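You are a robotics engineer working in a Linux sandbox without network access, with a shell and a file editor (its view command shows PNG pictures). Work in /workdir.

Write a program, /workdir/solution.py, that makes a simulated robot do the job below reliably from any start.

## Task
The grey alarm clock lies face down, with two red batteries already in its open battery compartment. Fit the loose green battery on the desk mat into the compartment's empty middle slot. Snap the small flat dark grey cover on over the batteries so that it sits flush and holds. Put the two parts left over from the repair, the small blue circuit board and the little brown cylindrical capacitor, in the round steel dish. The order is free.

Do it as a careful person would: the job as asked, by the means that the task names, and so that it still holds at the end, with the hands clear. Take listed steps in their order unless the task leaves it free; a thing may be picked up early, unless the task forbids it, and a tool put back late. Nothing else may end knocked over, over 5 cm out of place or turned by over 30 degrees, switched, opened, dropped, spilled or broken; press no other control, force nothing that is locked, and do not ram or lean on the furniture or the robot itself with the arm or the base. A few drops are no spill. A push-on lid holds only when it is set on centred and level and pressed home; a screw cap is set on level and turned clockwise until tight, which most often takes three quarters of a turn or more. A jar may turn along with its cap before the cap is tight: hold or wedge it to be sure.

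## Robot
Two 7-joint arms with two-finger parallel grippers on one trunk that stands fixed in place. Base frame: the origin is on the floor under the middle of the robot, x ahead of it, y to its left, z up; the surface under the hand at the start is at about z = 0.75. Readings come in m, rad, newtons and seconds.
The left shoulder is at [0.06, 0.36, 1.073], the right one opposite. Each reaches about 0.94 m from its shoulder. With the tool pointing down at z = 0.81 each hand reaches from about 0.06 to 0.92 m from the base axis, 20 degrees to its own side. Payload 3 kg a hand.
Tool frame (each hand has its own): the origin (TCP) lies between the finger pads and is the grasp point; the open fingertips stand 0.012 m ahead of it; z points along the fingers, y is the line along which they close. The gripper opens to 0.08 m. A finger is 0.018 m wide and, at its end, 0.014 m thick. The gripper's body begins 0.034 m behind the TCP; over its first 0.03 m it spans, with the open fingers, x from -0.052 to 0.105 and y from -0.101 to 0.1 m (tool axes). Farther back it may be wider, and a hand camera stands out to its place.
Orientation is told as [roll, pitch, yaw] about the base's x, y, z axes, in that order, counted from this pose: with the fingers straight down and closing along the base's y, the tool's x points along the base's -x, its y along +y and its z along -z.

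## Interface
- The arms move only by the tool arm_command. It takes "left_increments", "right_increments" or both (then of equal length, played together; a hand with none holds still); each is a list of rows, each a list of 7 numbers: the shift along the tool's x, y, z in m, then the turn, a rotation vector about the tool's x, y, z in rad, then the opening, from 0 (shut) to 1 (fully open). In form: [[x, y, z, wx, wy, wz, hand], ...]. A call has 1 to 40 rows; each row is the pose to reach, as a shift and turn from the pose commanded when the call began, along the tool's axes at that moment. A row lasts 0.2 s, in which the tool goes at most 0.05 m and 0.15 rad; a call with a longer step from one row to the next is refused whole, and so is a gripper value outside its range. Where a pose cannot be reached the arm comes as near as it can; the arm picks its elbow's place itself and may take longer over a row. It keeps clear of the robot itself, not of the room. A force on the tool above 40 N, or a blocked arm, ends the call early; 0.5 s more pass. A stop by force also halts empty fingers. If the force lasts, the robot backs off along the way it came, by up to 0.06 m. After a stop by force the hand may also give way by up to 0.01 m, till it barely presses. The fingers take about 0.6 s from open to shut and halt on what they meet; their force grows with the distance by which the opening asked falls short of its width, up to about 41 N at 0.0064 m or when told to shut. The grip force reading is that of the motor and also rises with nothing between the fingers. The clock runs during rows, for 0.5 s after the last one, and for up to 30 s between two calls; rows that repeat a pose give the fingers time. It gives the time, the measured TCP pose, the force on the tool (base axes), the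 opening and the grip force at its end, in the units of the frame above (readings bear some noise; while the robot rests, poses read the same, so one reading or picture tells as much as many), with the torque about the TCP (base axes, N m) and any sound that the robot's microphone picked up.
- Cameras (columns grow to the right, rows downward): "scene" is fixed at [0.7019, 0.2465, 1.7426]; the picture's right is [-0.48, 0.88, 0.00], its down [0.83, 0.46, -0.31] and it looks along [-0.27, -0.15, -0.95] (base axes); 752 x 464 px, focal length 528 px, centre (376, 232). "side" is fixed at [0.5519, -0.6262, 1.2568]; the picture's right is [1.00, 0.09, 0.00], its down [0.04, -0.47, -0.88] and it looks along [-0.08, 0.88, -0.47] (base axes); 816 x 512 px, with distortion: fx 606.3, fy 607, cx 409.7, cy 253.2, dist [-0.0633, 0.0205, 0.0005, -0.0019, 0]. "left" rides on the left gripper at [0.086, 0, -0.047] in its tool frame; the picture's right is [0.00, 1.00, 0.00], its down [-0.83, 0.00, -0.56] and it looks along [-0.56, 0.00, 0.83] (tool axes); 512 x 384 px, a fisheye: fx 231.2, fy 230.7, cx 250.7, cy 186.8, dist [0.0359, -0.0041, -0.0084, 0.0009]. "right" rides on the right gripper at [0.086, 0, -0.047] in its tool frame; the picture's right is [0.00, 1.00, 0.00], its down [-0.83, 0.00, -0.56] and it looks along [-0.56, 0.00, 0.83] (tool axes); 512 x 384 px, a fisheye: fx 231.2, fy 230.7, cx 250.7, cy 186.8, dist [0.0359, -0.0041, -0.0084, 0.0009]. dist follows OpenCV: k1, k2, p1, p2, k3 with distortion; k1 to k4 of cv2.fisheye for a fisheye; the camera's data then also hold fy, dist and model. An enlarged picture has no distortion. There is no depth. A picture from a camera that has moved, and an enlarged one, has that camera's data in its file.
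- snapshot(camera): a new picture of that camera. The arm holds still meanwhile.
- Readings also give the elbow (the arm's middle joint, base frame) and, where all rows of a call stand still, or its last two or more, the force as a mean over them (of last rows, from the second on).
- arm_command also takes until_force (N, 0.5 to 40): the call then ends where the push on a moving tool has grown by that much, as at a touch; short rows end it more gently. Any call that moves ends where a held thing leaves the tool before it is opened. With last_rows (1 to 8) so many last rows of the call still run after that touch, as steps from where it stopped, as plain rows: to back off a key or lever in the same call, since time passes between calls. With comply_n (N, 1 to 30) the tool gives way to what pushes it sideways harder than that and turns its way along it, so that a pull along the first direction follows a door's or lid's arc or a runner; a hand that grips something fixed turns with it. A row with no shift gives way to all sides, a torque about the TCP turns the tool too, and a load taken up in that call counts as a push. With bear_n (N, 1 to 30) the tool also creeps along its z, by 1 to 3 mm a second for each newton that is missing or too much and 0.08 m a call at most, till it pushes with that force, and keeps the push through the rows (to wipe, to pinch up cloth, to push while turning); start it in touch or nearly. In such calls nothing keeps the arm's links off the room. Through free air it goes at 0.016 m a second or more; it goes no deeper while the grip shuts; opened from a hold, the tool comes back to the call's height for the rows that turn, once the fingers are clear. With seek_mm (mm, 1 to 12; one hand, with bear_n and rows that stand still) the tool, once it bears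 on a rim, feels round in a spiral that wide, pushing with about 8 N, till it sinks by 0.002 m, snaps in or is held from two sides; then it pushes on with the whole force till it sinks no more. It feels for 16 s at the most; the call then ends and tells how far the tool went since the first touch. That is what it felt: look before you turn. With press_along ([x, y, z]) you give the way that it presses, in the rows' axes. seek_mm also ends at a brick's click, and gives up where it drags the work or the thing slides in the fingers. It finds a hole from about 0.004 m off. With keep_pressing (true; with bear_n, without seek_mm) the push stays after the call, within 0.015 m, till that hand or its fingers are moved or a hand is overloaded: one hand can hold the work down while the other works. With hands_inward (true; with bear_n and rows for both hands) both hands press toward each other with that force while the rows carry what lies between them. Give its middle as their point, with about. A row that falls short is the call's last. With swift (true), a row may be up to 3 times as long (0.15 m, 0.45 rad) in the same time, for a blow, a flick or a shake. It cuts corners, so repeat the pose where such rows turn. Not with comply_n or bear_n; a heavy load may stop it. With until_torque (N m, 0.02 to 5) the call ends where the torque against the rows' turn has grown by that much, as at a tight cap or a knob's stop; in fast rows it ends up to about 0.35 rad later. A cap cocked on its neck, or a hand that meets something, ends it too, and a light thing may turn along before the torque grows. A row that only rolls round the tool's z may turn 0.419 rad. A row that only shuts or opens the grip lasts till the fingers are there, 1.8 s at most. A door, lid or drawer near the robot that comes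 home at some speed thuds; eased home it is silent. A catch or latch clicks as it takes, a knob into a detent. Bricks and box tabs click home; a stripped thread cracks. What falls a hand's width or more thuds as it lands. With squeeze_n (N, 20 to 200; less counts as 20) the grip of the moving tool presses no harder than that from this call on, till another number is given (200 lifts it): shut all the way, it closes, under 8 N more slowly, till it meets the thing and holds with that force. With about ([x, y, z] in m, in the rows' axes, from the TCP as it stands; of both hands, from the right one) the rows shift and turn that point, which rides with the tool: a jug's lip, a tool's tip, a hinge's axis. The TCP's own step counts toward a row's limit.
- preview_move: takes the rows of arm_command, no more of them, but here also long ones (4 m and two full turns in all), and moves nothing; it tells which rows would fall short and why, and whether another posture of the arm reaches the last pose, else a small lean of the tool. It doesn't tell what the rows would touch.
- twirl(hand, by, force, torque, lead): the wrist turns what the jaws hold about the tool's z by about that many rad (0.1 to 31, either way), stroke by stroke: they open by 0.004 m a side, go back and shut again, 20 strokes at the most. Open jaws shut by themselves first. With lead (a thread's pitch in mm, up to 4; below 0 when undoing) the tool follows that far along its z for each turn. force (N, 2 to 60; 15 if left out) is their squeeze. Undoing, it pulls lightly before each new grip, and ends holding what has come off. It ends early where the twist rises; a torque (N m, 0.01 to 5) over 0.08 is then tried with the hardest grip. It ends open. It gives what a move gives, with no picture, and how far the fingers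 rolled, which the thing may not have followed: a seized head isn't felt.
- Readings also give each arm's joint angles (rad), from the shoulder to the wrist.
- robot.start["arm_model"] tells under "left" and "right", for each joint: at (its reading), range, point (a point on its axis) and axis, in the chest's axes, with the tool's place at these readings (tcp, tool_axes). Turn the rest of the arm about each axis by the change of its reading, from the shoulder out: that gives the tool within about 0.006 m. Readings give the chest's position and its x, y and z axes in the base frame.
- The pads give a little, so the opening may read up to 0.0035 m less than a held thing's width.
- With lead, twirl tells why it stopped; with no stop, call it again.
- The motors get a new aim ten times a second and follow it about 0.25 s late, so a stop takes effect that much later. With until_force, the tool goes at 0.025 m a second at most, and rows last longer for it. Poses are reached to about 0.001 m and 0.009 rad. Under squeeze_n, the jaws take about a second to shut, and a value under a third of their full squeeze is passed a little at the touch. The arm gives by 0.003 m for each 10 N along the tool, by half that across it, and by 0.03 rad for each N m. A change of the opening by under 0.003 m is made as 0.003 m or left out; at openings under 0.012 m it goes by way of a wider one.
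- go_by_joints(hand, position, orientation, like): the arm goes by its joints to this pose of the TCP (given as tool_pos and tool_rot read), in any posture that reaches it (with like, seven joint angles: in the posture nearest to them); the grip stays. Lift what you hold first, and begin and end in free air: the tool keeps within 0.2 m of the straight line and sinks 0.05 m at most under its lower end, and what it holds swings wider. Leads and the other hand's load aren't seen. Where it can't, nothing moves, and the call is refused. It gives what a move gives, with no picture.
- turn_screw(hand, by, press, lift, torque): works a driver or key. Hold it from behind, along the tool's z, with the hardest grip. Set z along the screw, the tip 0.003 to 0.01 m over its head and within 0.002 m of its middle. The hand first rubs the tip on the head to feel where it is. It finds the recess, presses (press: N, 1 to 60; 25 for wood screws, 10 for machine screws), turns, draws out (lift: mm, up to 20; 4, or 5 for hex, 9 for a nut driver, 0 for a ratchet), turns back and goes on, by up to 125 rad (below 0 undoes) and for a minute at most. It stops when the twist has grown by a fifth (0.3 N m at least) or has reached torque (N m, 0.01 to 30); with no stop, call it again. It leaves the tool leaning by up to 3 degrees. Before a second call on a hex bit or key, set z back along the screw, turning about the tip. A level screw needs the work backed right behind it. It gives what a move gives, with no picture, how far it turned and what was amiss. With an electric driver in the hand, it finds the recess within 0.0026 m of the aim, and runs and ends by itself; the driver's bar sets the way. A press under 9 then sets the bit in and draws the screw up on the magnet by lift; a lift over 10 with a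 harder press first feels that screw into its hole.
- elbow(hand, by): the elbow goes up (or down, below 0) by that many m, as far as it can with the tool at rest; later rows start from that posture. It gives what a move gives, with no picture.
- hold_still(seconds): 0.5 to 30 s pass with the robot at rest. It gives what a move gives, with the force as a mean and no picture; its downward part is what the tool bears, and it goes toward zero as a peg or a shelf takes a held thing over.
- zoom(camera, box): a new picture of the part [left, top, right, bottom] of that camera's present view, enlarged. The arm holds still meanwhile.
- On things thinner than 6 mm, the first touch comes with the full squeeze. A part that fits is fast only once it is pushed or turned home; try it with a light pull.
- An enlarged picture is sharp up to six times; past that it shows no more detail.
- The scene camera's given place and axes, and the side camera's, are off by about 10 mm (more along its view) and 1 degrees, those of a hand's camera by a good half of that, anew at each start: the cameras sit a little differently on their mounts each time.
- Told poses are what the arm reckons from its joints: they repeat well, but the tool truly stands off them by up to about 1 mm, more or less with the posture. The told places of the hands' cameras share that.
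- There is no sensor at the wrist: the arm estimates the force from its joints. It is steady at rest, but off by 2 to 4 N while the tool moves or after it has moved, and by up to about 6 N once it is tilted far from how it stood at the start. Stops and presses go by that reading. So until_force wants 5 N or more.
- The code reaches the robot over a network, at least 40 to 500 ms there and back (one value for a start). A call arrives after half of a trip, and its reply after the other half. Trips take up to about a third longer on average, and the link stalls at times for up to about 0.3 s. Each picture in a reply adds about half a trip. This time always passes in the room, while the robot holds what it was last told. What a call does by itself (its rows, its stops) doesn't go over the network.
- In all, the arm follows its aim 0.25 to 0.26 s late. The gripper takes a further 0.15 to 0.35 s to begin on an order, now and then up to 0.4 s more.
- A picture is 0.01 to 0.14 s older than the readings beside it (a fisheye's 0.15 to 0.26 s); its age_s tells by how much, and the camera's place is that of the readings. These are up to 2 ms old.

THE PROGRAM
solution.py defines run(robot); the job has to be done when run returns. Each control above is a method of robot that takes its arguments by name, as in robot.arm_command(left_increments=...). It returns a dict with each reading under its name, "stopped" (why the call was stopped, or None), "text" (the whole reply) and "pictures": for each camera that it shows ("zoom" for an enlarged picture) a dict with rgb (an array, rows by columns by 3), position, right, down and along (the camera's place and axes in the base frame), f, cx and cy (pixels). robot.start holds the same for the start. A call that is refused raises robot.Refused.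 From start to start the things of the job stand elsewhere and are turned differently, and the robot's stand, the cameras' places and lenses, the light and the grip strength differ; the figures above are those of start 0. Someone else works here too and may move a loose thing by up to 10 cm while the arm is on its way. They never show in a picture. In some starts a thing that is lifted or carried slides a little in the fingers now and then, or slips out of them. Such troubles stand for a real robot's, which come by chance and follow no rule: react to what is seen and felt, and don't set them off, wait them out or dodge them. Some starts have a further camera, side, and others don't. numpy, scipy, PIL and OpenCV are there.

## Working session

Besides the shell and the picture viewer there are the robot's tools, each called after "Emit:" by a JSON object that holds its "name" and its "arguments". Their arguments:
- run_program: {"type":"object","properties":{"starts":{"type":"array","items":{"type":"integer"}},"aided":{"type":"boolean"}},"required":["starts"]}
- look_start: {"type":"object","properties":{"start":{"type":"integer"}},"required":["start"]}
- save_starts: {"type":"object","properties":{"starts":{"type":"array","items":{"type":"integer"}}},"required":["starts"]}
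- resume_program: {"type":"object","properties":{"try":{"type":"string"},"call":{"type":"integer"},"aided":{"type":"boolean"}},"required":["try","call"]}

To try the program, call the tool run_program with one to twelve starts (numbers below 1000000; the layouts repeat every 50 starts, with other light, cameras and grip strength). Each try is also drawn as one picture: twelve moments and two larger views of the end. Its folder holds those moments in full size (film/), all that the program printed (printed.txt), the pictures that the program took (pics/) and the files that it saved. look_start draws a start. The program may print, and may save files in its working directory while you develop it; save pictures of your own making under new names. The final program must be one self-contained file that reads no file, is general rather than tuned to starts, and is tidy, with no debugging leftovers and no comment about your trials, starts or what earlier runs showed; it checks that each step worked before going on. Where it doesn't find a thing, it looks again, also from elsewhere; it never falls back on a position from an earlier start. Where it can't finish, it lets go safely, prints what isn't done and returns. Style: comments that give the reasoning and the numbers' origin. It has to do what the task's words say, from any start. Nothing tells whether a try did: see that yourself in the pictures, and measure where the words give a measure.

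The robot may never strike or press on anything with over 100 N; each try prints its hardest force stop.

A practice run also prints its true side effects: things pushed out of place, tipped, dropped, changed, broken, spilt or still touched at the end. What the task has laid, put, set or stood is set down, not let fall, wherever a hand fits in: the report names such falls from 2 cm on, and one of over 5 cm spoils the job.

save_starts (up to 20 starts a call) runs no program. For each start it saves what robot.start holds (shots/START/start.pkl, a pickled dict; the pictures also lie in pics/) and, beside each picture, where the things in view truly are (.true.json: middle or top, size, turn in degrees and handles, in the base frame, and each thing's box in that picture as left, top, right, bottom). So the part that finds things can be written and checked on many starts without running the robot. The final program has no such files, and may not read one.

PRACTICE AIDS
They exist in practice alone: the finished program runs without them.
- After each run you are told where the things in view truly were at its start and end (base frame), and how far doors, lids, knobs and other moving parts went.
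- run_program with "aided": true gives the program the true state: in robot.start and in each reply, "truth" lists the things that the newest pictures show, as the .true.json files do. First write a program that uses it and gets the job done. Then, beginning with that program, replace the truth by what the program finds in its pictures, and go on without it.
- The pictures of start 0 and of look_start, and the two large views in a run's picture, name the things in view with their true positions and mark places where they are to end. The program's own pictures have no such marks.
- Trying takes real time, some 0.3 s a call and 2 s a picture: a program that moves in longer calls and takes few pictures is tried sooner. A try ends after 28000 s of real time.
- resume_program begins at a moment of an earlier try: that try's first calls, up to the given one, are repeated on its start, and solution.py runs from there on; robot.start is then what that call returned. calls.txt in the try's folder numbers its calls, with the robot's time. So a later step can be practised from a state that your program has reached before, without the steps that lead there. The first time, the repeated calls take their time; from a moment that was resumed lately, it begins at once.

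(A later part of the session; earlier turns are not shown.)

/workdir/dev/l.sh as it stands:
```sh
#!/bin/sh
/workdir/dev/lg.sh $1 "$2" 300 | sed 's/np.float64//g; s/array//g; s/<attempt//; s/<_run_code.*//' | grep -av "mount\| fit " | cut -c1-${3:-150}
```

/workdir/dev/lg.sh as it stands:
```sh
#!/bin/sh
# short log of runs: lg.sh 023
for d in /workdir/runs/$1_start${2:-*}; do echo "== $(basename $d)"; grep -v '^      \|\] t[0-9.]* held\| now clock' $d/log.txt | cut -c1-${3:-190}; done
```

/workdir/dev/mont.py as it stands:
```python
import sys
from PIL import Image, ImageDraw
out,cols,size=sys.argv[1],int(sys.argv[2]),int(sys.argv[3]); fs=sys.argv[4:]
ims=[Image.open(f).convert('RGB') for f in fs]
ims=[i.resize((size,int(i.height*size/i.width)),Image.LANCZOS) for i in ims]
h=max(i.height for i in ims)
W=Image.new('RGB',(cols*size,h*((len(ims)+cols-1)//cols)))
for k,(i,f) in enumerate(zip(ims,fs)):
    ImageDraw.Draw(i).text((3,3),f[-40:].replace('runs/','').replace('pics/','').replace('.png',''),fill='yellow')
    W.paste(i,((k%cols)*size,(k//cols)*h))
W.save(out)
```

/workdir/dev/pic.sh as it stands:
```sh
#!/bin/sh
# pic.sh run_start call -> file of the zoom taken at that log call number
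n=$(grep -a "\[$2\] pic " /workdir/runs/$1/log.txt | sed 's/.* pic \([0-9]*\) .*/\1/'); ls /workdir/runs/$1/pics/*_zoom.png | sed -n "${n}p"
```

```bash
cd /workdir; for s in 11 12; do dev/l.sh 030 $s 150 | grep -av " held"| head -75; done
```

```text
== 030_start11
    [6] t7.5 JUMP dish [0.624, -0.123, 0.774] -90.0 0 [0.753, 0.795] from [0.68, -0.1, 0.774] look<calibration_views<prepare
    [8] t8.4 JUMP dish [0.607, -0.131, 0.774] -90.0 0 [0.753, 0.795] from [0.624, -0.123, 0.774] rise<look<calibration_views<prepare
[30]    grasp circuit board [ 0.4666 -0.1837  0.755 ] turn 0 open 0.038 True room 0.043 floor 0.753
[35]    glance circuit board (([ 2. , -2.7,  0. ]), (-0.3), 0.95)
[37]    touch 0.7532
[40] DROP circuit board [ 0.518 -0.164  0.795]
    [43] t55.3 JUMP pcb [0.518, -0.164, 0.757] 123.0 0 [0.753, 0.761] from [0.518, -0.164, 0.808] set_opening<hooked<put_in_dish
[43] SETBACK dropped on purpose
[64]    grasp circuit board [ 0.5201 -0.1629  0.755 ] turn 90 open 0.0485 False room 0.0044 floor 0.753
[68]    glance circuit board (([3. , 2.4, 0. ]), (-0.3), 0.95)
[70]    touch 0.7532
[73] DROP circuit board [ 0.53  -0.159  0.795]
    [75] t97.7 SLID pcb [  0.4   0.2  10.2 -89.9   1.   -0.2  41. ] [0.53, -0.159, 0.807] [0.803, 0.811] settle<carry<hooked<put_in_dish
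    [76] t99.7 JUMP pcb [0.517, -0.161, 0.756] 101.0 176 [0.751, 0.761] from [0.53, -0.159, 0.807] set_opening<hooked<put_in_dish
[76] SETBACK dropped on purpose
[108]    drag [ 0.6354 -0.1213  0.767 ] [0.028 0.01  0.   ] 0.767
    [110] t147.1 now dish [0.615, -0.126, 0.774] -92.0 0 [0.753, 0.795] from [0.607, -0.131, 0.774] bear<drag<slide_dish<put_in_dish
    [110] ODD bear<drag<slide_dish<put_in_dish ['stops so far: 1, the hardest at 40 N', 'stopped in row 9 (right hand): the force on the tool passed i
[110]    dragged [-0.9  0.1  2.4]
    [111] ODD rise<drag<slide_dish<put_in_dish ['stops so far: 1, the hardest at 40 N']
    [112] ODD rise<drag<slide_dish<put_in_dish ['stops so far: 1, the hardest at 40 N']
[112] SETBACK the dish was in the way
    [113] ODD look<close_look<locate<put_in_dish ['stops so far: 1, the hardest at 40 N']
    [115] ODD look<close_look<locate<put_in_dish ['stops so far: 1, the hardest at 40 N']
    [117] ODD look<close_look<locate<put_in_dish ['stops so far: 1, the hardest at 40 N']
    [119] ODD look<leads<locate<put_in_dish ['stops so far: 1, the hardest at 40 N']
    [121] ODD look<survey<leads<locate<put_in_dish ['stops so far: 1, the hardest at 40 N']
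    [123] ODD look<survey<leads<locate<put_in_dish ['stops so far: 1, the hardest at 40 N']
    [125] ODD look<survey<leads<locate<put_in_dish ['stops so far: 1, the hardest at 40 N']
    [127] ODD look<survey<leads<locate<put_in_dish ['stops so far: 1, the hardest at 40 N']
    [129] ODD look<survey<leads<locate<put_in_dish ['stops so far: 1, the hardest at 40 N']
    [130] ODD look<survey<leads<locate<put_in_dish ['stops so far: 1, the hardest at 40 N']
    [132] ODD look<survey<leads<locate<put_in_dish ['stops so far: 1, the hardest at 40 N']
    [134] ODD feel<drag<slide_dish<put_in_dish ['stops so far: 1, the hardest at 40 N']
    [135] ODD settle<feel<drag<slide_dish<put_in_dish ['stops so far: 1, the hardest at 40 N']
    [136] ODD settle<feel<drag<slide_dish<put_in_dish ['stops so far: 1, the hardest at 40 N']
    [137] ODD touch<feel<drag<slide_dish<put_in_dish ['stops so far: 1, the hardest at 40 N']
    [138] ODD touch<feel<drag<slide_dish<put_in_dish ['stops so far: 1, the hardest at 40 N']
[138]    drag [ 0.6442 -0.1158  0.767 ] [0.028 0.01  0.   ] 0.767
    [139] ODD bear<drag<slide_dish<put_in_dish ['stops so far: 1, the hardest at 40 N']
    [140] t186.4 JUMP dish [0.638, -0.116, 0.774] -93.0 0 [0.753, 0.795] from [0.615, -0.126, 0.774] bear<drag<slide_dish<put_in_dish
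    [140] ODD bear<drag<slide_dish<put_in_dish ['stops so far: 1, the hardest at 40 N']
[140]    dragged [-6.6 -3.5  8.1]
    [141] ODD rise<drag<slide_dish<put_in_dish ['stops so far: 1, the hardest at 40 N']
    [142] ODD rise<drag<slide_dish<put_in_dish ['stops so far: 1, the hardest at 40 N']
[142] SETBACK the dish was in the way
    [143] ODD look<close_look<locate<put_in_dish ['stops so far: 1, the hardest at 40 N']
    [145] ODD look<close_look<locate<put_in_dish ['stops so far: 1, the hardest at 40 N']
    [147] ODD look<close_look<locate<put_in_dish ['stops so far: 1, the hardest at 40 N']
    [149] ODD look<close_look<locate<put_in_dish ['stops so far: 1, the hardest at 40 N']
    [151] ODD look<leads<locate<put_in_dish ['stops so far: 1, the hardest at 40 N']
    [153] ODD look<survey<leads<locate<put_in_dish ['stops so far: 1, the hardest at 40 N']
    [155] ODD look<survey<leads<locate<put_in_dish ['stops so far: 1, the hardest at 40 N']
    [157] ODD look<survey<leads<locate<put_in_dish ['stops so far: 1, the hardest at 40 N']
    [159] ODD look<survey<leads<locate<put_in_dish ['stops so far: 1, the hardest at 40 N']
    [161] ODD look<survey<leads<locate<put_in_dish ['stops so far: 1, the hardest at 40 N']
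    [162] ODD look<survey<leads<locate<put_in_dish ['stops so far: 1, the hardest at 40 N']
    [164] ODD look<survey<leads<locate<put_in_dish ['stops so far: 1, the hardest at 40 N']
    [166] ODD feel<drag<slide_dish<put_in_dish ['stops so far: 1, the hardest at 40 N']
    [167] ODD settle<feel<drag<slide_dish<put_in_dish ['stops so far: 1, the hardest at 40 N']
    [168] ODD settle<feel<drag<slide_dish<put_in_dish ['stops so far: 1, the hardest at 40 N']
    [169] ODD touch<feel<drag<slide_dish<put_in_dish ['stops so far: 1, the hardest at 40 N']
    [170] ODD touch<feel<drag<slide_dish<put_in_dish ['stops so far: 1, the hardest at 40 N']
    [171] ODD touch<feel<drag<slide_dish<put_in_dish ['stops so far: 1, the hardest at 40 N']
[171]    drag [ 0.6671 -0.1054  0.767 ] [0.028 0.011 0.   ] 0.7672
    [172] ODD bear<drag<slide_dish<put_in_dish ['stops so far: 1, the hardest at 40 N']
    [173] t227.8 JUMP dish [0.655, -0.112, 0.774] -92.0 0 [0.753, 0.795] from [0.638, -0.116, 0.774] bear<drag<slide_dish<put_in_dish
    [173] ODD bear<drag<slide_dish<put_in_dish ['stops so far: 1, the hardest at 40 N']
[173]    dragged [0.  0.9 2.3]
    [174] ODD rise<drag<slide_dish<put_in_dish ['stops so far: 1, the hardest at 40 N']
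    [175] ODD rise<drag<slide_dish<put_in_dish ['stops so far: 1, the hardest at 40 N']
[175] SETBACK the dish was in the way
    [176] ODD look<close_look<locate<put_in_dish ['stops so far: 1, the hardest at 40 N']
    [178] ODD look<close_look<locate<put_in_dish ['stops so far: 1, the hardest at 40 N']
== 030_start12
[28]    grasp capacitor [ 0.4843 -0.0189  0.759 ] turn 0 open 0.018 True room 0.0444 floor 0.753
[32]    glance capacitor (([-0.2, -1.2,  8.1]), (-0.9), (0.92))
[34]    touch 0.7535
[37] DROP capacitor [ 0.531 -0.031  0.795]
    [40] t51.6 JUMP cap [0.531, -0.03, 0.775] 0.0 90 [0.753, 0.796] from [0.54, -0.03, 0.809] set_opening<hooked<put_in_dish
[40] SETBACK dropped on purpose
[72]    drag [ 0.6481 -0.0614  0.767 ] [ 0.029 -0.007  0.   ] 0.7675
    [74] t107.2 JUMP dish [0.643, -0.06, 0.774] -71.0 0 [0.753, 0.795] from [0.619, -0.054, 0.774] bear<drag<slide_dish<put_in_dish
[74]    dragged [-6.2  2.6  9.5]
[76] SETBACK the dish was in the way
[99] SETBACK the capacitor is nowhere to be seen
[120] SETBACK the capacitor is nowhere to be seen
[141] SETBACK the capacitor is nowhere to be seen
[162] SETBACK the capacitor is nowhere to be seen
[183] SETBACK the capacitor is nowhere to be seen
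[204] SETBACK the capacitor is nowhere to be seen
[225] SETBACK the capacitor is nowhere to be seen
[246] SETBACK the capacitor is nowhere to be seen
[267] SETBACK the capacitor is nowhere to be seen
[288] SETBACK the capacitor is nowhere to be seen
[309] SETBACK the capacitor is nowhere to be seen
[330] SETBACK the capacitor is nowhere to be seen
[330] the capacitor is nowhere to be seen
calls 330 pics 144 t 425.4 cpu 8
```

```bash
cd /workdir; for s in 13 14; do dev/l.sh 030 $s 140 | grep -av " held\|glance.*0\.[7-9]"| head -90; done
```

```text
== 030_start13
[31]    grasp battery [ 0.4662 -0.1115  0.7582] turn 0 open 0.0165 True room 0.0149 floor 0.753
[37]    touch 0.7533
[40] DROP battery [0.582 0.056 0.792]
    [43] t60.8 JUMP bat [0.567, 0.043, 0.758] -36.0 176 [0.753, 0.764] from [0.576, 0.065, 0.809] set_opening<hooked<approach_slot<lay_batte
[43] SETBACK dropped on purpose
[71]    grasp battery [0.576  0.0376 0.7582] turn 0 open 0.0165 True room 0.0041 floor 0.753
[77]    touch 0.7533
[80] DROP battery [0.572 0.116 0.792]
    [83] t115.8 JUMP bat [0.63, 0.186, 0.758] -65.0 84 [0.753, 0.764] from [0.567, 0.125, 0.809] set_opening<hooked<approach_slot<lay_batter
[83] SETBACK dropped on purpose
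[118] SETBACK the battery is nowhere to be seen
[146] SETBACK the battery is nowhere to be seen
[174] SETBACK the battery is nowhere to be seen
[202] SETBACK the battery is nowhere to be seen
[230] SETBACK the battery is nowhere to be seen
[258] SETBACK the battery is nowhere to be seen
[286] SETBACK the battery is nowhere to be seen
[314] SETBACK the battery is nowhere to be seen
[342] SETBACK the battery is nowhere to be seen
[370] SETBACK the battery is nowhere to be seen
[398] SETBACK the battery is nowhere to be seen
[426] SETBACK the battery is nowhere to be seen
[454] SETBACK the battery is nowhere to be seen
[482] SETBACK the battery is nowhere to be seen
[482] the battery is nowhere to be seen
calls 482 pics 207 t 683.2 cpu 16
== 030_start14
[33]    grasp battery [ 0.5441 -0.1148  0.7582] turn 0 open 0.0165 True room 0.0192 floor 0.753
[39]    touch 0.7526
[50]    lay short -0.0
    [52] t78.9 now bat [0.602, 0.224, 0.79] -96.0 15 [0.779, 0.8] from [0.602, 0.227, 0.797] set_opening<release<lay_battery<fit_battery
[56]    battery [-1.5 -0.2] -2.4
    [63] t94.7 now bat [0.604, 0.226, 0.79] -96.0 15 [0.779, 0.8] from [0.602, 0.224, 0.79] pinch<fit_battery
    [65] t97.5 now bat [0.604, 0.229, 0.789] -96.0 12 [0.779, 0.798] from [0.604, 0.226, 0.79] pinch<fit_battery
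[70]    battery [-0.1 -0.1] -2.2
[75]    press 0.7967 0.7967 [3.  1.1 1.9]
    [84] t125.9 now bat [0.604, 0.227, 0.786] -95.0 4 [0.78, 0.793] from [0.604, 0.229, 0.789] pinch<fit_battery
[90]    battery [-0.  -0.5] -0.4
    [95] t144.9 now bat [0.604, 0.225, 0.784] -95.0 0 [0.779, 0.789] from [0.604, 0.227, 0.786] bear<press_battery<fit_battery
[95]    press 0.7898 0.7893 [-2.1  0.  11.7]
[99]    battery [-0.4 -0.6] -0.1
[99] None
[102]    cover [193.   22.2] 5.6 0.756 0.83
[106]    grasp cover [0.5997 0.4192 0.756 ] turn 0 open 0.046 True room 0.0093 floor 0.753
[110]    glance cover (([-0.3, -1.2,  0. ]), (0.0), 0.65)
[112]    touch 0.753
[115] DROP cover [0.606 0.335 0.792]
    [118] t181.9 JUMP cov [0.607, 0.344, 0.772] -96.0 36 [0.753, 0.79] from [0.607, 0.335, 0.806] set_opening<hooked<approach_slot<lay_cover
[118] SETBACK dropped on purpose
[128]    lean 0 [0.6068 0.3396 0.7685] 85 0.64
[128]    lean 12 [0.6065 0.3373 0.7569] 86 0.66
[128]    lean 24 [0.6061 0.3381 0.7566] 85 0.67
[128]    lean 36 [0.607  0.343  0.7692] 85 0.79
[128]    lean 48 [0.6066 0.3404 0.7696] 85 0.66
[132]    grasp cover [0.607  0.343  0.7662] turn 0 open 0.046 True room 0.0055 floor 0.7642
[136]    glance cover (([  0.3,  -6. , -10.2]), (3.5), 0.51)
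[138]    touch 0.7586
    [144] t229.6 SLID cov [ 0.4  0.7  8.1  0.2 38.  -0.2 39.7] [0.6, 0.42, 0.772] [0.753, 0.792] touch<set_down<lay_cover_flat<fit_cover
    [146] t232.8 JUMP cov [0.6, 0.415, 0.755] -90.0 0 [0.753, 0.757] from [0.6, 0.42, 0.772] set_opening<release<set_down<lay_cover_flat<fit
[152]    battery [-0.3 -0.7] -0.1
[155]    cover [188.6  22.2] 5.6 0.756 0.85
[159]    grasp cover [0.5998 0.4151 0.756 ] turn 0 open 0.046 True room 0.0132 floor 0.753
[164]    glance cover (([-0.6, -1.8,  0. ]), (0.0), 0.65)
[166]    touch 0.753
[169] DROP cover [0.606 0.32  0.792]
    [172] t271.4 JUMP cov [0.608, 0.342, 0.772] -96.0 38 [0.753, 0.791] from [0.607, 0.32, 0.806] set_opening<hooked<approach_slot<lay_cover
[172] SETBACK dropped on purpose
[182]    lean 0 [0.6079 0.3368 0.7657] 86 0.62
[182]    lean 12 [0.6075 0.3353 0.7573] 86 0.64
[182]    lean 24 [0.6059 0.3359 0.7578] 83 0.64
[182]    lean 36 [0.6079 0.3404 0.7695] 85 0.78
[182]    lean 48 [0.6076 0.3387 0.7698] 86 0.66
[186]    grasp cover [0.6079 0.3404 0.7665] turn 0 open 0.046 True room 0.0051 floor 0.7645
[190]    glance cover (([  1.5,  -4.8, -10.5]), (4.0), 0.53)
[192]    touch 0.758
    [201] t324.2 JUMP cov [0.6, 0.417, 0.755] -90.0 0 [0.753, 0.757] from [0.6, 0.421, 0.772] set_opening<release<set_down<lay_cover_flat<fi
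[207]    battery [-0.3 -0.7] -0.6
[210]    cover [190.3  21.2] 5.2 0.756 0.84
[214]    grasp cover [0.5998 0.4165 0.756 ] turn 0 open 0.046 True room 0.0056 floor 0.753
[219]    glance cover (([-0.6, -2.7,  0. ]), (0.0), 0.66)
[221]    touch 0.7529
[224] DROP cover [0.612 0.285 0.792]
    [227] t363.1 JUMP cov [0.612, 0.285, 0.794] -96.0 0 [0.792, 0.796] from [0.612, 0.285, 0.807] set_opening<hooked<approach_slot<lay_cover
[227] SETBACK dropped on purpose
[237]    lean 0 [0.5892 0.3633 0.7903] 94 0.24
[237]    lean 12 [0.5796 0.3521 0.7543] 96 0.23
[237]    lean 24 [0.5792 0.3528 0.7513] 99 0.24
[237]    lean 36 [0.5842 0.3563 0.7688] 100 0.25
[237]    lean 48 [0.5829 0.3592 0.7645] 102 0.25
[245]    cover [60.9 -2.5] -0.3 0.7925 0.84
[249]    grasp cover [0.6117 0.2855 0.7925] turn 0 open 0.046 True room 0.1 floor 0.792
[255]    touch 0.7916
[258] DROP cover [0.608 0.237 0.792]
    [261] t423.3 JUMP cov [0.609, 0.238, 0.794] -95.0 0 [0.792, 0.796] from [0.608, 0.237, 0.806] set_opening<hooked<approach_slot<lay_cover
[261] SETBACK dropped on purpose
[270]    lean 0 [0.5893 0.3632 0.7903] 94 0.24
[270]    lean 12 [0.5796 0.3509 0.7545] 96 0.24
[270]    lean 24 [0.5797 0.351  0.7521] 98 0.24
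[270]    lean 36 [0.5852 0.3558 0.7722] 101 0.25
[270]    lean 48 [0.5829 0.3591 0.7646] 102 0.25
[278]    cover [13.  -3.8] 0.2 0.7915 0.81
[282]    grasp cover [0.6087 0.2377 0.7915] turn 0 open 0.046 True room 0.1 floor 0.792
[288]    touch 0.7919
    [290] t473.9 now bat [0.607, 0.225, 0.784] -95.0 0 [0.779, 0.789] from [0.604, 0.225, 0.784] pick<lay_cover<fit_cover
[297]    cover touch 0.7932
[302]    cover [-1.1 -0.6] 0.3 0.7934 0.83
    [311] ODD bear<press_cover<fit_cover ['heard: snap']
[311]    snap snap 23 [-1.4  3.3 20. ] 0.7948 0.7934
[313]    after 0.7937
[317]    cover [-0.8 -0.8] 0.3 0.7925 0.84
[317] None
calls 317 pics 62 t 509.7 cpu 56
```

```bash
cd /workdir; grep -a "\[10[4-9]\]\|\[11[0-1]\]\|\[13[7-9]\]\|\[140\]\|\[17[1-3]\]" runs/030_start11/log.txt | cut -c1-330 | grep -av "ODD.*40 N'\]$"; grep -a "pic " runs/030_start11/log.txt | sed -n 18,28p; grep -a "pic " runs/030_start12/log.txt | sed -n 14,20p;  grep -a "pic " runs/030_start13/log.txt | sed -n 20,32p
```

```text
      [104] pic 32 picture<look<survey<leads<locate<put_in_dish [ 0.57  -0.012  1.133]
      [105] mv feel<drag<slide_dish<put_in_dish right [0.6365, -0.1212, 0.8313] [ 0.  -0.2 18.8] w 0.0 gf 0.0 F [0.9, 1.3, 0.5] 
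      [106] mv settle<feel<drag<slide_dish<put_in_dish right [0.6353, -0.121, 0.8164] [ 0.  -0.2 19.3] w 0.0 gf 0.0 F [0.8, 1.5, -0.2] 
      [107] mv settle<feel<drag<slide_dish<put_in_dish right [0.6359, -0.1213, 0.8158] [ 0.  -0.2 18.8] w 0.0 gf 0.2 F [2.3, 0.5, -0.1] 
      [108] mv touch<feel<drag<slide_dish<put_in_dish right [0.6359, -0.1209, 0.779] [ 0.  -0.1 18.8] w 0.0 gf 0.1 F [0.7, -0.3, 2.8] stop
[108]    drag [ 0.6354 -0.1213  0.767 ] [0.028 0.01  0.   ] 0.767
      [109] mv bear<drag<slide_dish<put_in_dish<attempt right [0.6356, -0.1214, 0.7789] [-0.1  0.1 18.8] w 0.0 gf 0.1 F [1.5, -0.5, 6.8] 
      [110] mv bear<drag<slide_dish<put_in_dish<attempt right [0.6464, -0.1178, 0.7792] [-0.1  0.3 18.8] w 0.0 gf 0.0 F [-0.9, 0.1, 2.4] stop
    [110] t147.1 now dish [0.615, -0.126, 0.774] -92.0 0 [0.753, 0.795] from [0.607, -0.131, 0.774] bear<drag<slide_dish<put_in_dish<attempt
    [110] ODD bear<drag<slide_dish<put_in_dish<attempt ['stops so far: 1, the hardest at 40 N', 'stopped in row 9 (right hand): the force on the tool passed its limit at 40 N (the readings are from after the stop); the commanded pose is now the measured one']
[110]    dragged [-0.9  0.1  2.4]
      [111] mv rise<drag<slide_dish<put_in_dish right [0.6467, -0.1181, 0.789] [-0.2  0.3 18.8] w 0.0 gf 0.0 F [0.4, -1.1, -1.2] 
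      [137] mv touch<feel<drag<slide_dish<put_in_dish right [0.6449, -0.1163, 0.779] [-0.1 -0.1 20. ] w 0.0 gf 0.1 F [0.1, 1.1, 3.5] 
      [138] mv touch<feel<drag<slide_dish<put_in_dish right [0.6448, -0.1164, 0.779] [-0.1 -0.1 20. ] w 0.0 gf 0.1 F [1.2, 1.5, -0.7] stop
[138]    drag [ 0.6442 -0.1158  0.767 ] [0.028 0.01  0.   ] 0.767
      [139] mv bear<drag<slide_dish<put_in_dish<attempt right [0.6447, -0.1161, 0.779] [-0.1 -0.2 19.9] w 0.0 gf 0.0 F [0.9, -1.3, 6.2] 
      [140] mv bear<drag<slide_dish<put_in_dish<attempt right [0.6706, -0.1055, 0.7788] [ 0.   0.1 20.1] w 0.0 gf 0.0 F [-6.6, -3.5, 8.1] 
    [140] t186.4 JUMP dish [0.638, -0.116, 0.774] -93.0 0 [0.753, 0.795] from [0.615, -0.126, 0.774] bear<drag<slide_dish<put_in_dish<attempt
[140]    dragged [-6.6 -3.5  8.1]
      [171] mv touch<feel<drag<slide_dish<put_in_dish right [0.6671, -0.1051, 0.7792] [-0.3  0.  20.7] w 0.0 gf 0.0 F [1.4, 0.9, 1.2] stop
[171]    drag [ 0.6671 -0.1054  0.767 ] [0.028 0.011 0.   ] 0.7672
      [172] mv bear<drag<slide_dish<put_in_dish<attempt right [0.667, -0.105, 0.779] [ 0.1  0.  20.7] w 0.0 gf 0.0 F [1.7, 1.0, 6.8] 
      [173] mv bear<drag<slide_dish<put_in_dish<attempt right [0.6839, -0.0991, 0.7789] [ 0.2  0.1 20.7] w 0.0 gf 0.0 F [0.0, 0.9, 2.3] stop
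    [173] t227.8 JUMP dish [0.655, -0.112, 0.774] -92.0 0 [0.753, 0.795] from [0.638, -0.116, 0.774] bear<drag<slide_dish<put_in_dish<attempt
[173]    dragged [0.  0.9 2.3]
      [58] pic 18 picture<look<leads<locate<put_in_dish<attempt [ 0.466 -0.182  1.053]
      [60] pic 19 picture<look<close_look<locate<put_in_dish<attempt [ 0.516 -0.162  0.978]
      [62] pic 20 picture<look<obstacles<pick<put_in_dish<attempt [ 0.519 -0.161  0.978]
      [64] pic 21 picture<obstacles<pick<put_in_dish<attempt [ 0.56  -0.135  0.978]
      [68] pic 22 picture<glance<pick<put_in_dish<attempt [ 0.446 -0.207  0.864]
      [85] pic 23 picture<look<close_look<locate<put_in_dish<attempt [ 0.605 -0.131  1.004]
      [87] pic 24 picture<look<close_look<locate<put_in_dish<attempt [ 0.518 -0.161  0.978]
      [89] pic 25 picture<look<close_look<locate<put_in_dish<attempt [ 0.468 -0.191  0.969]
      [91] pic 26 picture<look<leads<locate<put_in_dish<attempt [ 0.518 -0.162  1.053]
      [93] pic 27 picture<look<survey<leads<locate<put_in_dish [ 0.498 -0.131  1.132]
      [95] pic 28 picture<look<survey<leads<locate<put_in_dish [ 0.638 -0.079  1.133]
      [49] pic 14 picture<look<close_look<locate<put_in_dish<attempt [ 0.617 -0.053  1.002]
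      [51] pic 15 picture<look<close_look<locate<put_in_dish<attempt [ 0.484 -0.021  0.978]
      [53] pic 16 picture<look<close_look<locate<put_in_dish<attempt [ 0.467 -0.075  0.97 ]
      [55] pic 17 picture<look<leads<locate<put_in_dish<attempt [ 0.485 -0.02   1.052]
      [57] pic 18 picture<look<survey<leads<locate<put_in_dish [ 0.498 -0.13   1.133]
      [59] pic 19 picture<look<survey<leads<locate<put_in_dish [ 0.638 -0.079  1.132]
      [61] pic 20 picture<look<survey<leads<locate<put_in_dish [ 0.569 -0.199  1.132]
      [63] pic 20 picture<look<survey<leads<locate<take_battery<lay_battery [0.579 0.169 1.133]
      [65] pic 21 picture<look<survey<leads<locate<take_battery<lay_battery [ 0.499 -0.1    1.133]
      [67] pic 22 picture<look<close_look<locate<take_battery<lay_battery<fit_battery [0.567 0.044 0.978]
      [69] pic 23 picture<look<obstacles<pick<take_battery<lay_battery<fit_battery [0.566 0.043 0.978]
      [71] pic 24 picture<obstacles<pick<take_battery<lay_battery<fit_battery<attempt [0.594 0.085 0.978]
      [75] pic 25 picture<glance<pick<take_battery<lay_battery<fit_battery<attempt [0.506 0.087 0.863]
      [92] pic 26 picture<look<close_look<locate<battery_in_slot<fit_battery<attempt [0.603 0.276 0.924]
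      [95] pic 27 picture<look<close_look<locate<take_battery<lay_battery<fit_battery [0.576 0.037 0.977]
      [97] pic 28 picture<look<close_look<locate<take_battery<lay_battery<fit_battery [0.528 0.072 0.97 ]
      [99] pic 29 picture<look<leads<locate<take_battery<lay_battery<fit_battery [0.576 0.038 1.052]
      [101] pic 30 picture<look<survey<leads<locate<take_battery<lay_battery [0.579 0.419 1.134]
      [103] pic 31 picture<look<survey<leads<locate<take_battery<lay_battery [0.578 0.169 1.133]
      [105] pic 32 picture<look<survey<leads<locate<take_battery<lay_battery [ 0.5   -0.101  1.135]
```

```bash
cd /workdir; python3 dev/mont.py tmp/a.png 3 520 $(dev/pic.sh 030_start11 87) $(dev/pic.sh 030_start11 91) $(dev/pic.sh 030_start12 51) $(dev/pic.sh 030_start12 55) $(dev/pic.sh 030_start13 103) $(dev/pic.sh 030_start11 85)
```

```text
(no output)
```

View /workdir/tmp/a.png

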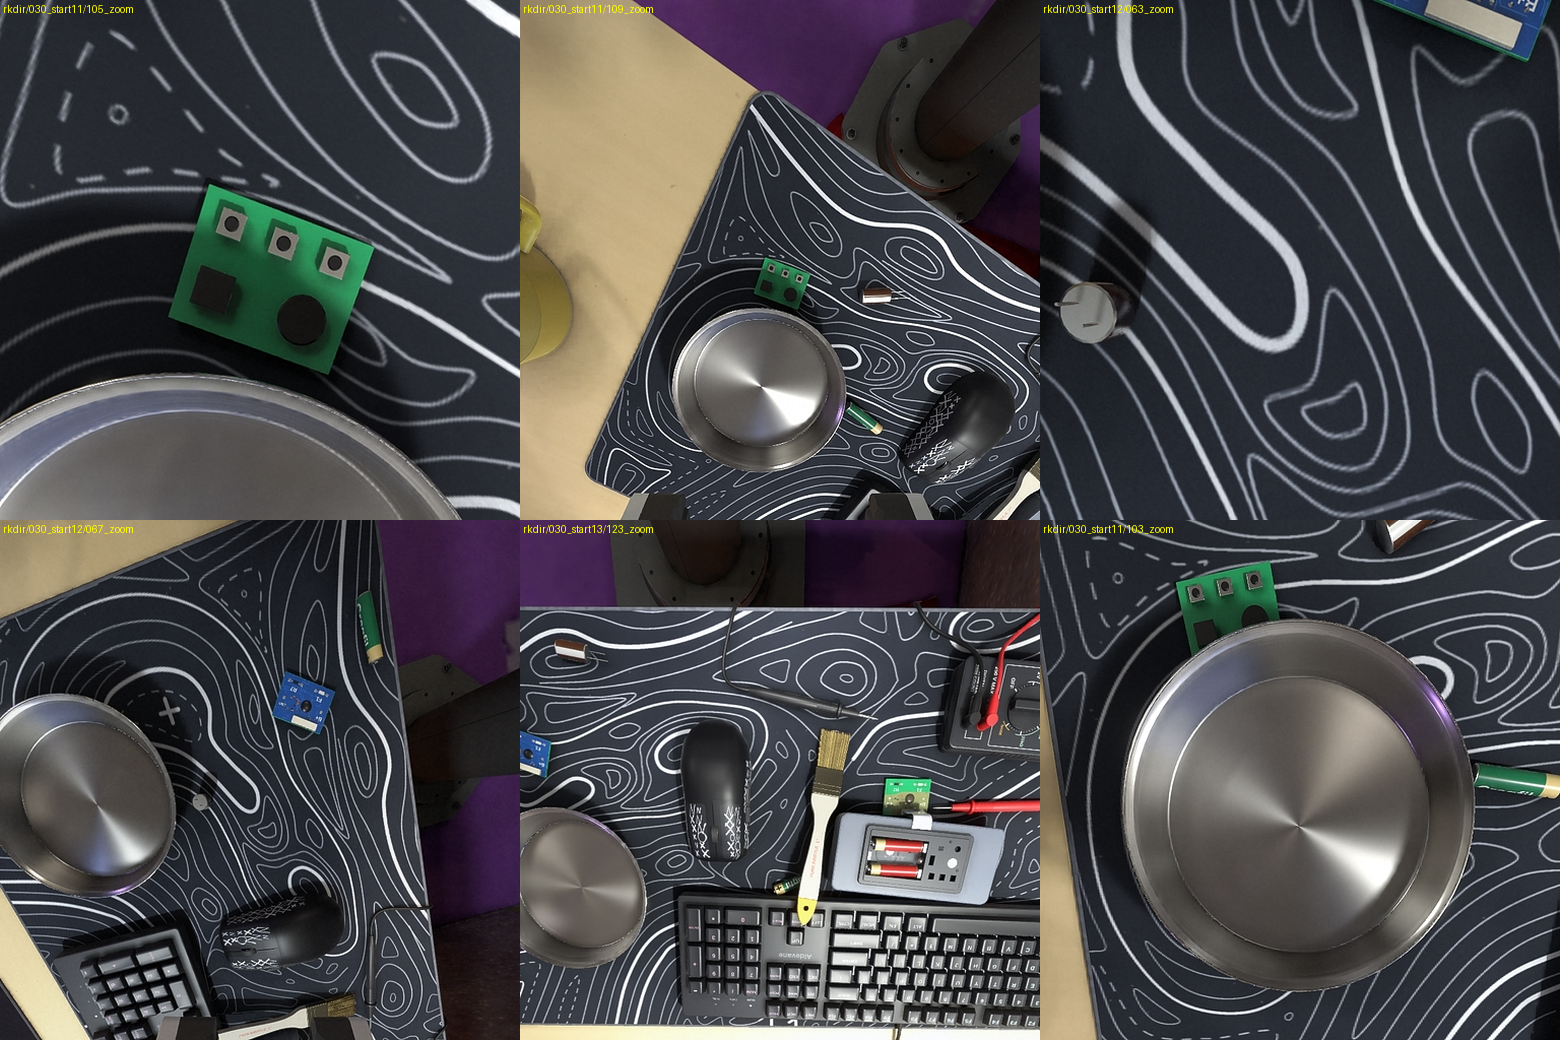

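```bash
cd /workdir; ls runs | cut -d_ -f1 | uniq -c | tr '\n' ' '; echo; for f in runs/0*/log.txt; do grep -a -A0 "left the tool" $f | sed "s|^|$(dirname $f | cut -d/ -f2) |" | cut -c1-130; done; echo; for f in runs/0*/log.txt; do n=$(grep -a "left the tool" $f | sed 's/^ *\[\([0-9]*\)\].*/\1/'); for k in $n; do echo "-- $f"; grep -a "\[$((k-1))\] t\|\[$k\] t\|\[$((k+1))\] t" $f | cut -c1-150; done; done
```

```text
      1 004       1 005       1 006       1 007       1 008       1 009       1 010       1 011       1 012       1 013       1 014       1 015       1 016       1 017       2 018       2 019       8 020       3 021       1 022       5 023       6 024       8 025       1 026       2 027       1 028       5 029       4 030 
023_start0     [153] ODD rise<look<close_look<locate<put_in_dish ['heard: thud', 'stopped in row 2 (right hand): the held thing le
023_start0 [153] SETBACK the circuit board is not in the dish : stopped in row 2 (right hand): the held thing left the tool; the c
023_start2     [36] ODD settle<put_in_dish ['stopped in row 3 (right hand): the held thing left the tool; the commanded pose is no
023_start2 [36] SETBACK the capacitor is not in the dish : stopped in row 3 (right hand): the held thing left the tool; the comman
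023_start9     [36] ODD settle<put_in_dish ['stopped in row 5 (right hand): the held thing left the tool; the commanded pose is no
023_start9 [36] SETBACK the capacitor is not in the dish : stopped in row 5 (right hand): the held thing left the tool; the comman
023_start9 --
023_start9     [234] ODD settle<fit_cover ['stopped in row 7 (left hand): the held thing left the tool; the commanded pose is now 
023_start9 [234] SETBACK the cover is not on : stopped in row 7 (left hand): the held thing left the tool; the commanded pose is n
024_start0     [235] ODD settle<carry<lay_cover<fit_cover<attempt ['stopped in row 3 (left hand): the held thing left the tool; th
024_start0 [235] SETBACK stopped in row 3 (left hand): the held thing left the tool; the commanded pose is now the 
024_start9     [46] ODD settle<carry<put_in_dish<attempt ['stopped in row 6 (right hand): the held thing left the tool; the comman
024_start9 [46] SETBACK stopped in row 6 (right hand): the held thing left the tool; the commanded pose is now the
025_start108     [183] ODD settle<carry<approach_slot<lay_cover<fit_cover ['stopped in row 3 (left hand): the held thing left the 
025_start108 [183] SETBACK stopped in row 3 (left hand): the held thing left the tool; the commanded pose is now the 
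025_start108 --
025_start108     [203] ODD settle<carry<approach_slot<lay_cover<fit_cover ['stopped in row 5 (left hand): the held thing left the 
025_start108 [203] SETBACK stopped in row 5 (left hand): the held thing left the tool; the commanded pose is now the 
025_start108 --
025_start108     [235] ODD rise<pick<lay_cover<fit_cover<attempt ['stopped in row 1 (left hand): the held thing left the tool; the
025_start108 [235] SETBACK stopped in row 1 (left hand): the held thing left the tool; the commanded pose is now the 
029_start34     [260] ODD touch<lay_cover<fit_cover<attempt ['stopped in row 5 (left hand): the held thing left the tool; the comm

-- runs/023_start0/log.txt
    [152] t235.7 held pcb [ 1.1  0.5 12.9 -0.5  1.   0.  30.9] [0.72, -0.036, 0.778] [0.774, 0.783] touch<put_in_dish
    [153] t236.9 JUMP pcb [0.733, -0.036, 0.771] 96.0 0 [0.767, 0.775] from [0.72, -0.036, 0.778] rise<look<close_look<locate<put_in_dish
-- runs/023_start0/log.txt
    [152] t235.7 held pcb [ 1.1  0.5 12.9 -0.5  1.   0.  30.9] [0.72, -0.036, 0.778] [0.774, 0.783] touch<put_in_dish
    [153] t236.9 JUMP pcb [0.733, -0.036, 0.771] 96.0 0 [0.767, 0.775] from [0.72, -0.036, 0.778] rise<look<close_look<locate<put_in_dish
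-- runs/023_start2/log.txt
    [35] t54.1 held cap [ 0.6  0.4 11.8 87.9  0.   0.1 42.2] [0.627, -0.085, 0.804] [0.798, 0.81] rise<pick<put_in_dish
    [36] t55.2 JUMP cap [0.621, -0.082, 0.759] 41.0 143 [0.751, 0.768] from [0.627, -0.085, 0.804] settle<put_in_dish
-- runs/023_start2/log.txt
    [35] t54.1 held cap [ 0.6  0.4 11.8 87.9  0.   0.1 42.2] [0.627, -0.085, 0.804] [0.798, 0.81] rise<pick<put_in_dish
    [36] t55.2 JUMP cap [0.621, -0.082, 0.759] 41.0 143 [0.751, 0.768] from [0.627, -0.085, 0.804] settle<put_in_dish
-- runs/023_start9/log.txt
    [35] t47.4 held cap [-1.5 -0.3 12.6 -0.1  0.  -0.3 11.2] [0.528, -0.052, 0.803] [0.797, 0.809] rise<pick<put_in_dish
    [36] t49.0 JUMP cap [0.539, -0.061, 0.759] -105.0 0 [0.753, 0.765] from [0.528, -0.052, 0.803] settle<put_in_dish
-- runs/023_start9/log.txt
    [35] t47.4 held cap [-1.5 -0.3 12.6 -0.1  0.  -0.3 11.2] [0.528, -0.052, 0.803] [0.797, 0.809] rise<pick<put_in_dish
    [36] t49.0 JUMP cap [0.539, -0.061, 0.759] -105.0 0 [0.753, 0.765] from [0.528, -0.052, 0.803] settle<put_in_dish
-- runs/023_start9/log.txt
    [234] t366.8 now bat [0.558, 0.224, 0.784] -93.0 8 [0.779, 0.79] from [0.56, 0.225, 0.786] settle<fit_cover
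    [234] t366.8 JUMP cov [0.559, 0.224, 0.795] -93.0 0 [0.793, 0.797] from [0.551, 0.42, 0.805] settle<fit_cover
-- runs/023_start9/log.txt
    [234] t366.8 now bat [0.558, 0.224, 0.784] -93.0 8 [0.779, 0.79] from [0.56, 0.225, 0.786] settle<fit_cover
    [234] t366.8 JUMP cov [0.559, 0.224, 0.795] -93.0 0 [0.793, 0.797] from [0.551, 0.42, 0.805] settle<fit_cover
-- runs/024_start0/log.txt
    [235] t363.7 JUMP cov [0.603, 0.262, 0.794] -96.0 0 [0.792, 0.796] from [0.598, 0.212, 0.806] settle<carry<lay_cover<fit_cover<attempt
-- runs/024_start0/log.txt
    [235] t363.7 JUMP cov [0.603, 0.262, 0.794] -96.0 0 [0.792, 0.796] from [0.598, 0.212, 0.806] settle<carry<lay_cover<fit_cover<attempt
-- runs/024_start9/log.txt
    [45] t62.3 held pcb [ 0.2 -0.1  9.2  0.2  0.   0.2 31. ] [0.376, -0.131, 0.807] [0.803, 0.811] rise<pick<put_in_dish<attempt
    [46] t64.6 JUMP pcb [0.487, -0.142, 0.757] 130.0 0 [0.753, 0.761] from [0.376, -0.131, 0.807] settle<carry<put_in_dish<attempt
-- runs/024_start9/log.txt
    [45] t62.3 held pcb [ 0.2 -0.1  9.2  0.2  0.   0.2 31. ] [0.376, -0.131, 0.807] [0.803, 0.811] rise<pick<put_in_dish<attempt
    [46] t64.6 JUMP pcb [0.487, -0.142, 0.757] 130.0 0 [0.753, 0.761] from [0.376, -0.131, 0.807] settle<carry<put_in_dish<attempt
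-- runs/025_start108/log.txt
    [182] t276.0 held cov [ 0.4 -0.3 10.6  0.2  0.   0.  39.4] [0.649, 0.47, 0.805] [0.803, 0.807] rise<pick<lay_cover<fit_cover<attempt
    [183] t277.0 JUMP cov [0.65, 0.428, 0.755] -91.0 0 [0.753, 0.757] from [0.649, 0.47, 0.805] settle<carry<approach_slot<lay_cover<fit_cover
-- runs/025_start108/log.txt
    [182] t276.0 held cov [ 0.4 -0.3 10.6  0.2  0.   0.  39.4] [0.649, 0.47, 0.805] [0.803, 0.807] rise<pick<lay_cover<fit_cover<attempt
    [183] t277.0 JUMP cov [0.65, 0.428, 0.755] -91.0 0 [0.753, 0.757] from [0.649, 0.47, 0.805] settle<carry<approach_slot<lay_cover<fit_cover
-- runs/025_start108/log.txt
    [202] t302.3 held cov [ 0.1 -0.1 10.6  0.2  0.  -0.1 39.4] [0.65, 0.428, 0.805] [0.803, 0.807] rise<pick<lay_cover<fit_cover<attempt
    [203] t303.9 JUMP cov [0.65, 0.357, 0.791] -93.0 11 [0.783, 0.798] from [0.65, 0.428, 0.805] settle<carry<approach_slot<lay_cover<fit_cover
-- runs/025_start108/log.txt
    [202] t302.3 held cov [ 0.1 -0.1 10.6  0.2  0.  -0.1 39.4] [0.65, 0.428, 0.805] [0.803, 0.807] rise<pick<lay_cover<fit_cover<attempt
    [203] t303.9 JUMP cov [0.65, 0.357, 0.791] -93.0 11 [0.783, 0.798] from [0.65, 0.428, 0.805] settle<carry<approach_slot<lay_cover<fit_cover
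-- runs/025_start108/log.txt
    [234] t341.1 held cov [ 0.8 -0.2 12.7 -0.4 11.   0.5 39.2] [0.65, 0.357, 0.791] [0.783, 0.798] pick<lay_cover<fit_cover<attempt
    [235] t341.8 now clock [0.658, 0.293, 0.772] -95.0 0 [0.753, 0.792] from [0.656, 0.295, 0.772] rise<pick<lay_cover<fit_cover<attempt
    [235] t341.8 now cov [0.654, 0.356, 0.791] -94.0 11 [0.783, 0.798] from [0.65, 0.357, 0.791] rise<pick<lay_cover<fit_cover<attempt
-- runs/025_start108/log.txt
    [234] t341.1 held cov [ 0.8 -0.2 12.7 -0.4 11.   0.5 39.2] [0.65, 0.357, 0.791] [0.783, 0.798] pick<lay_cover<fit_cover<attempt
    [235] t341.8 now clock [0.658, 0.293, 0.772] -95.0 0 [0.753, 0.792] from [0.656, 0.295, 0.772] rise<pick<lay_cover<fit_cover<attempt
    [235] t341.8 now cov [0.654, 0.356, 0.791] -94.0 11 [0.783, 0.798] from [0.65, 0.357, 0.791] rise<pick<lay_cover<fit_cover<attempt
-- runs/029_start34/log.txt
    [259] t359.8 held cov [ 0.6  0.4 10.1  0.1  0.  -0.1 39.4] [0.605, 0.182, 0.805] [0.802, 0.807] settle<carry<lay_cover<fit_cover<attempt
    [260] t361.0 now cov [0.606, 0.183, 0.795] -95.0 0 [0.793, 0.797] from [0.605, 0.182, 0.805] touch<lay_cover<fit_cover<attempt
```

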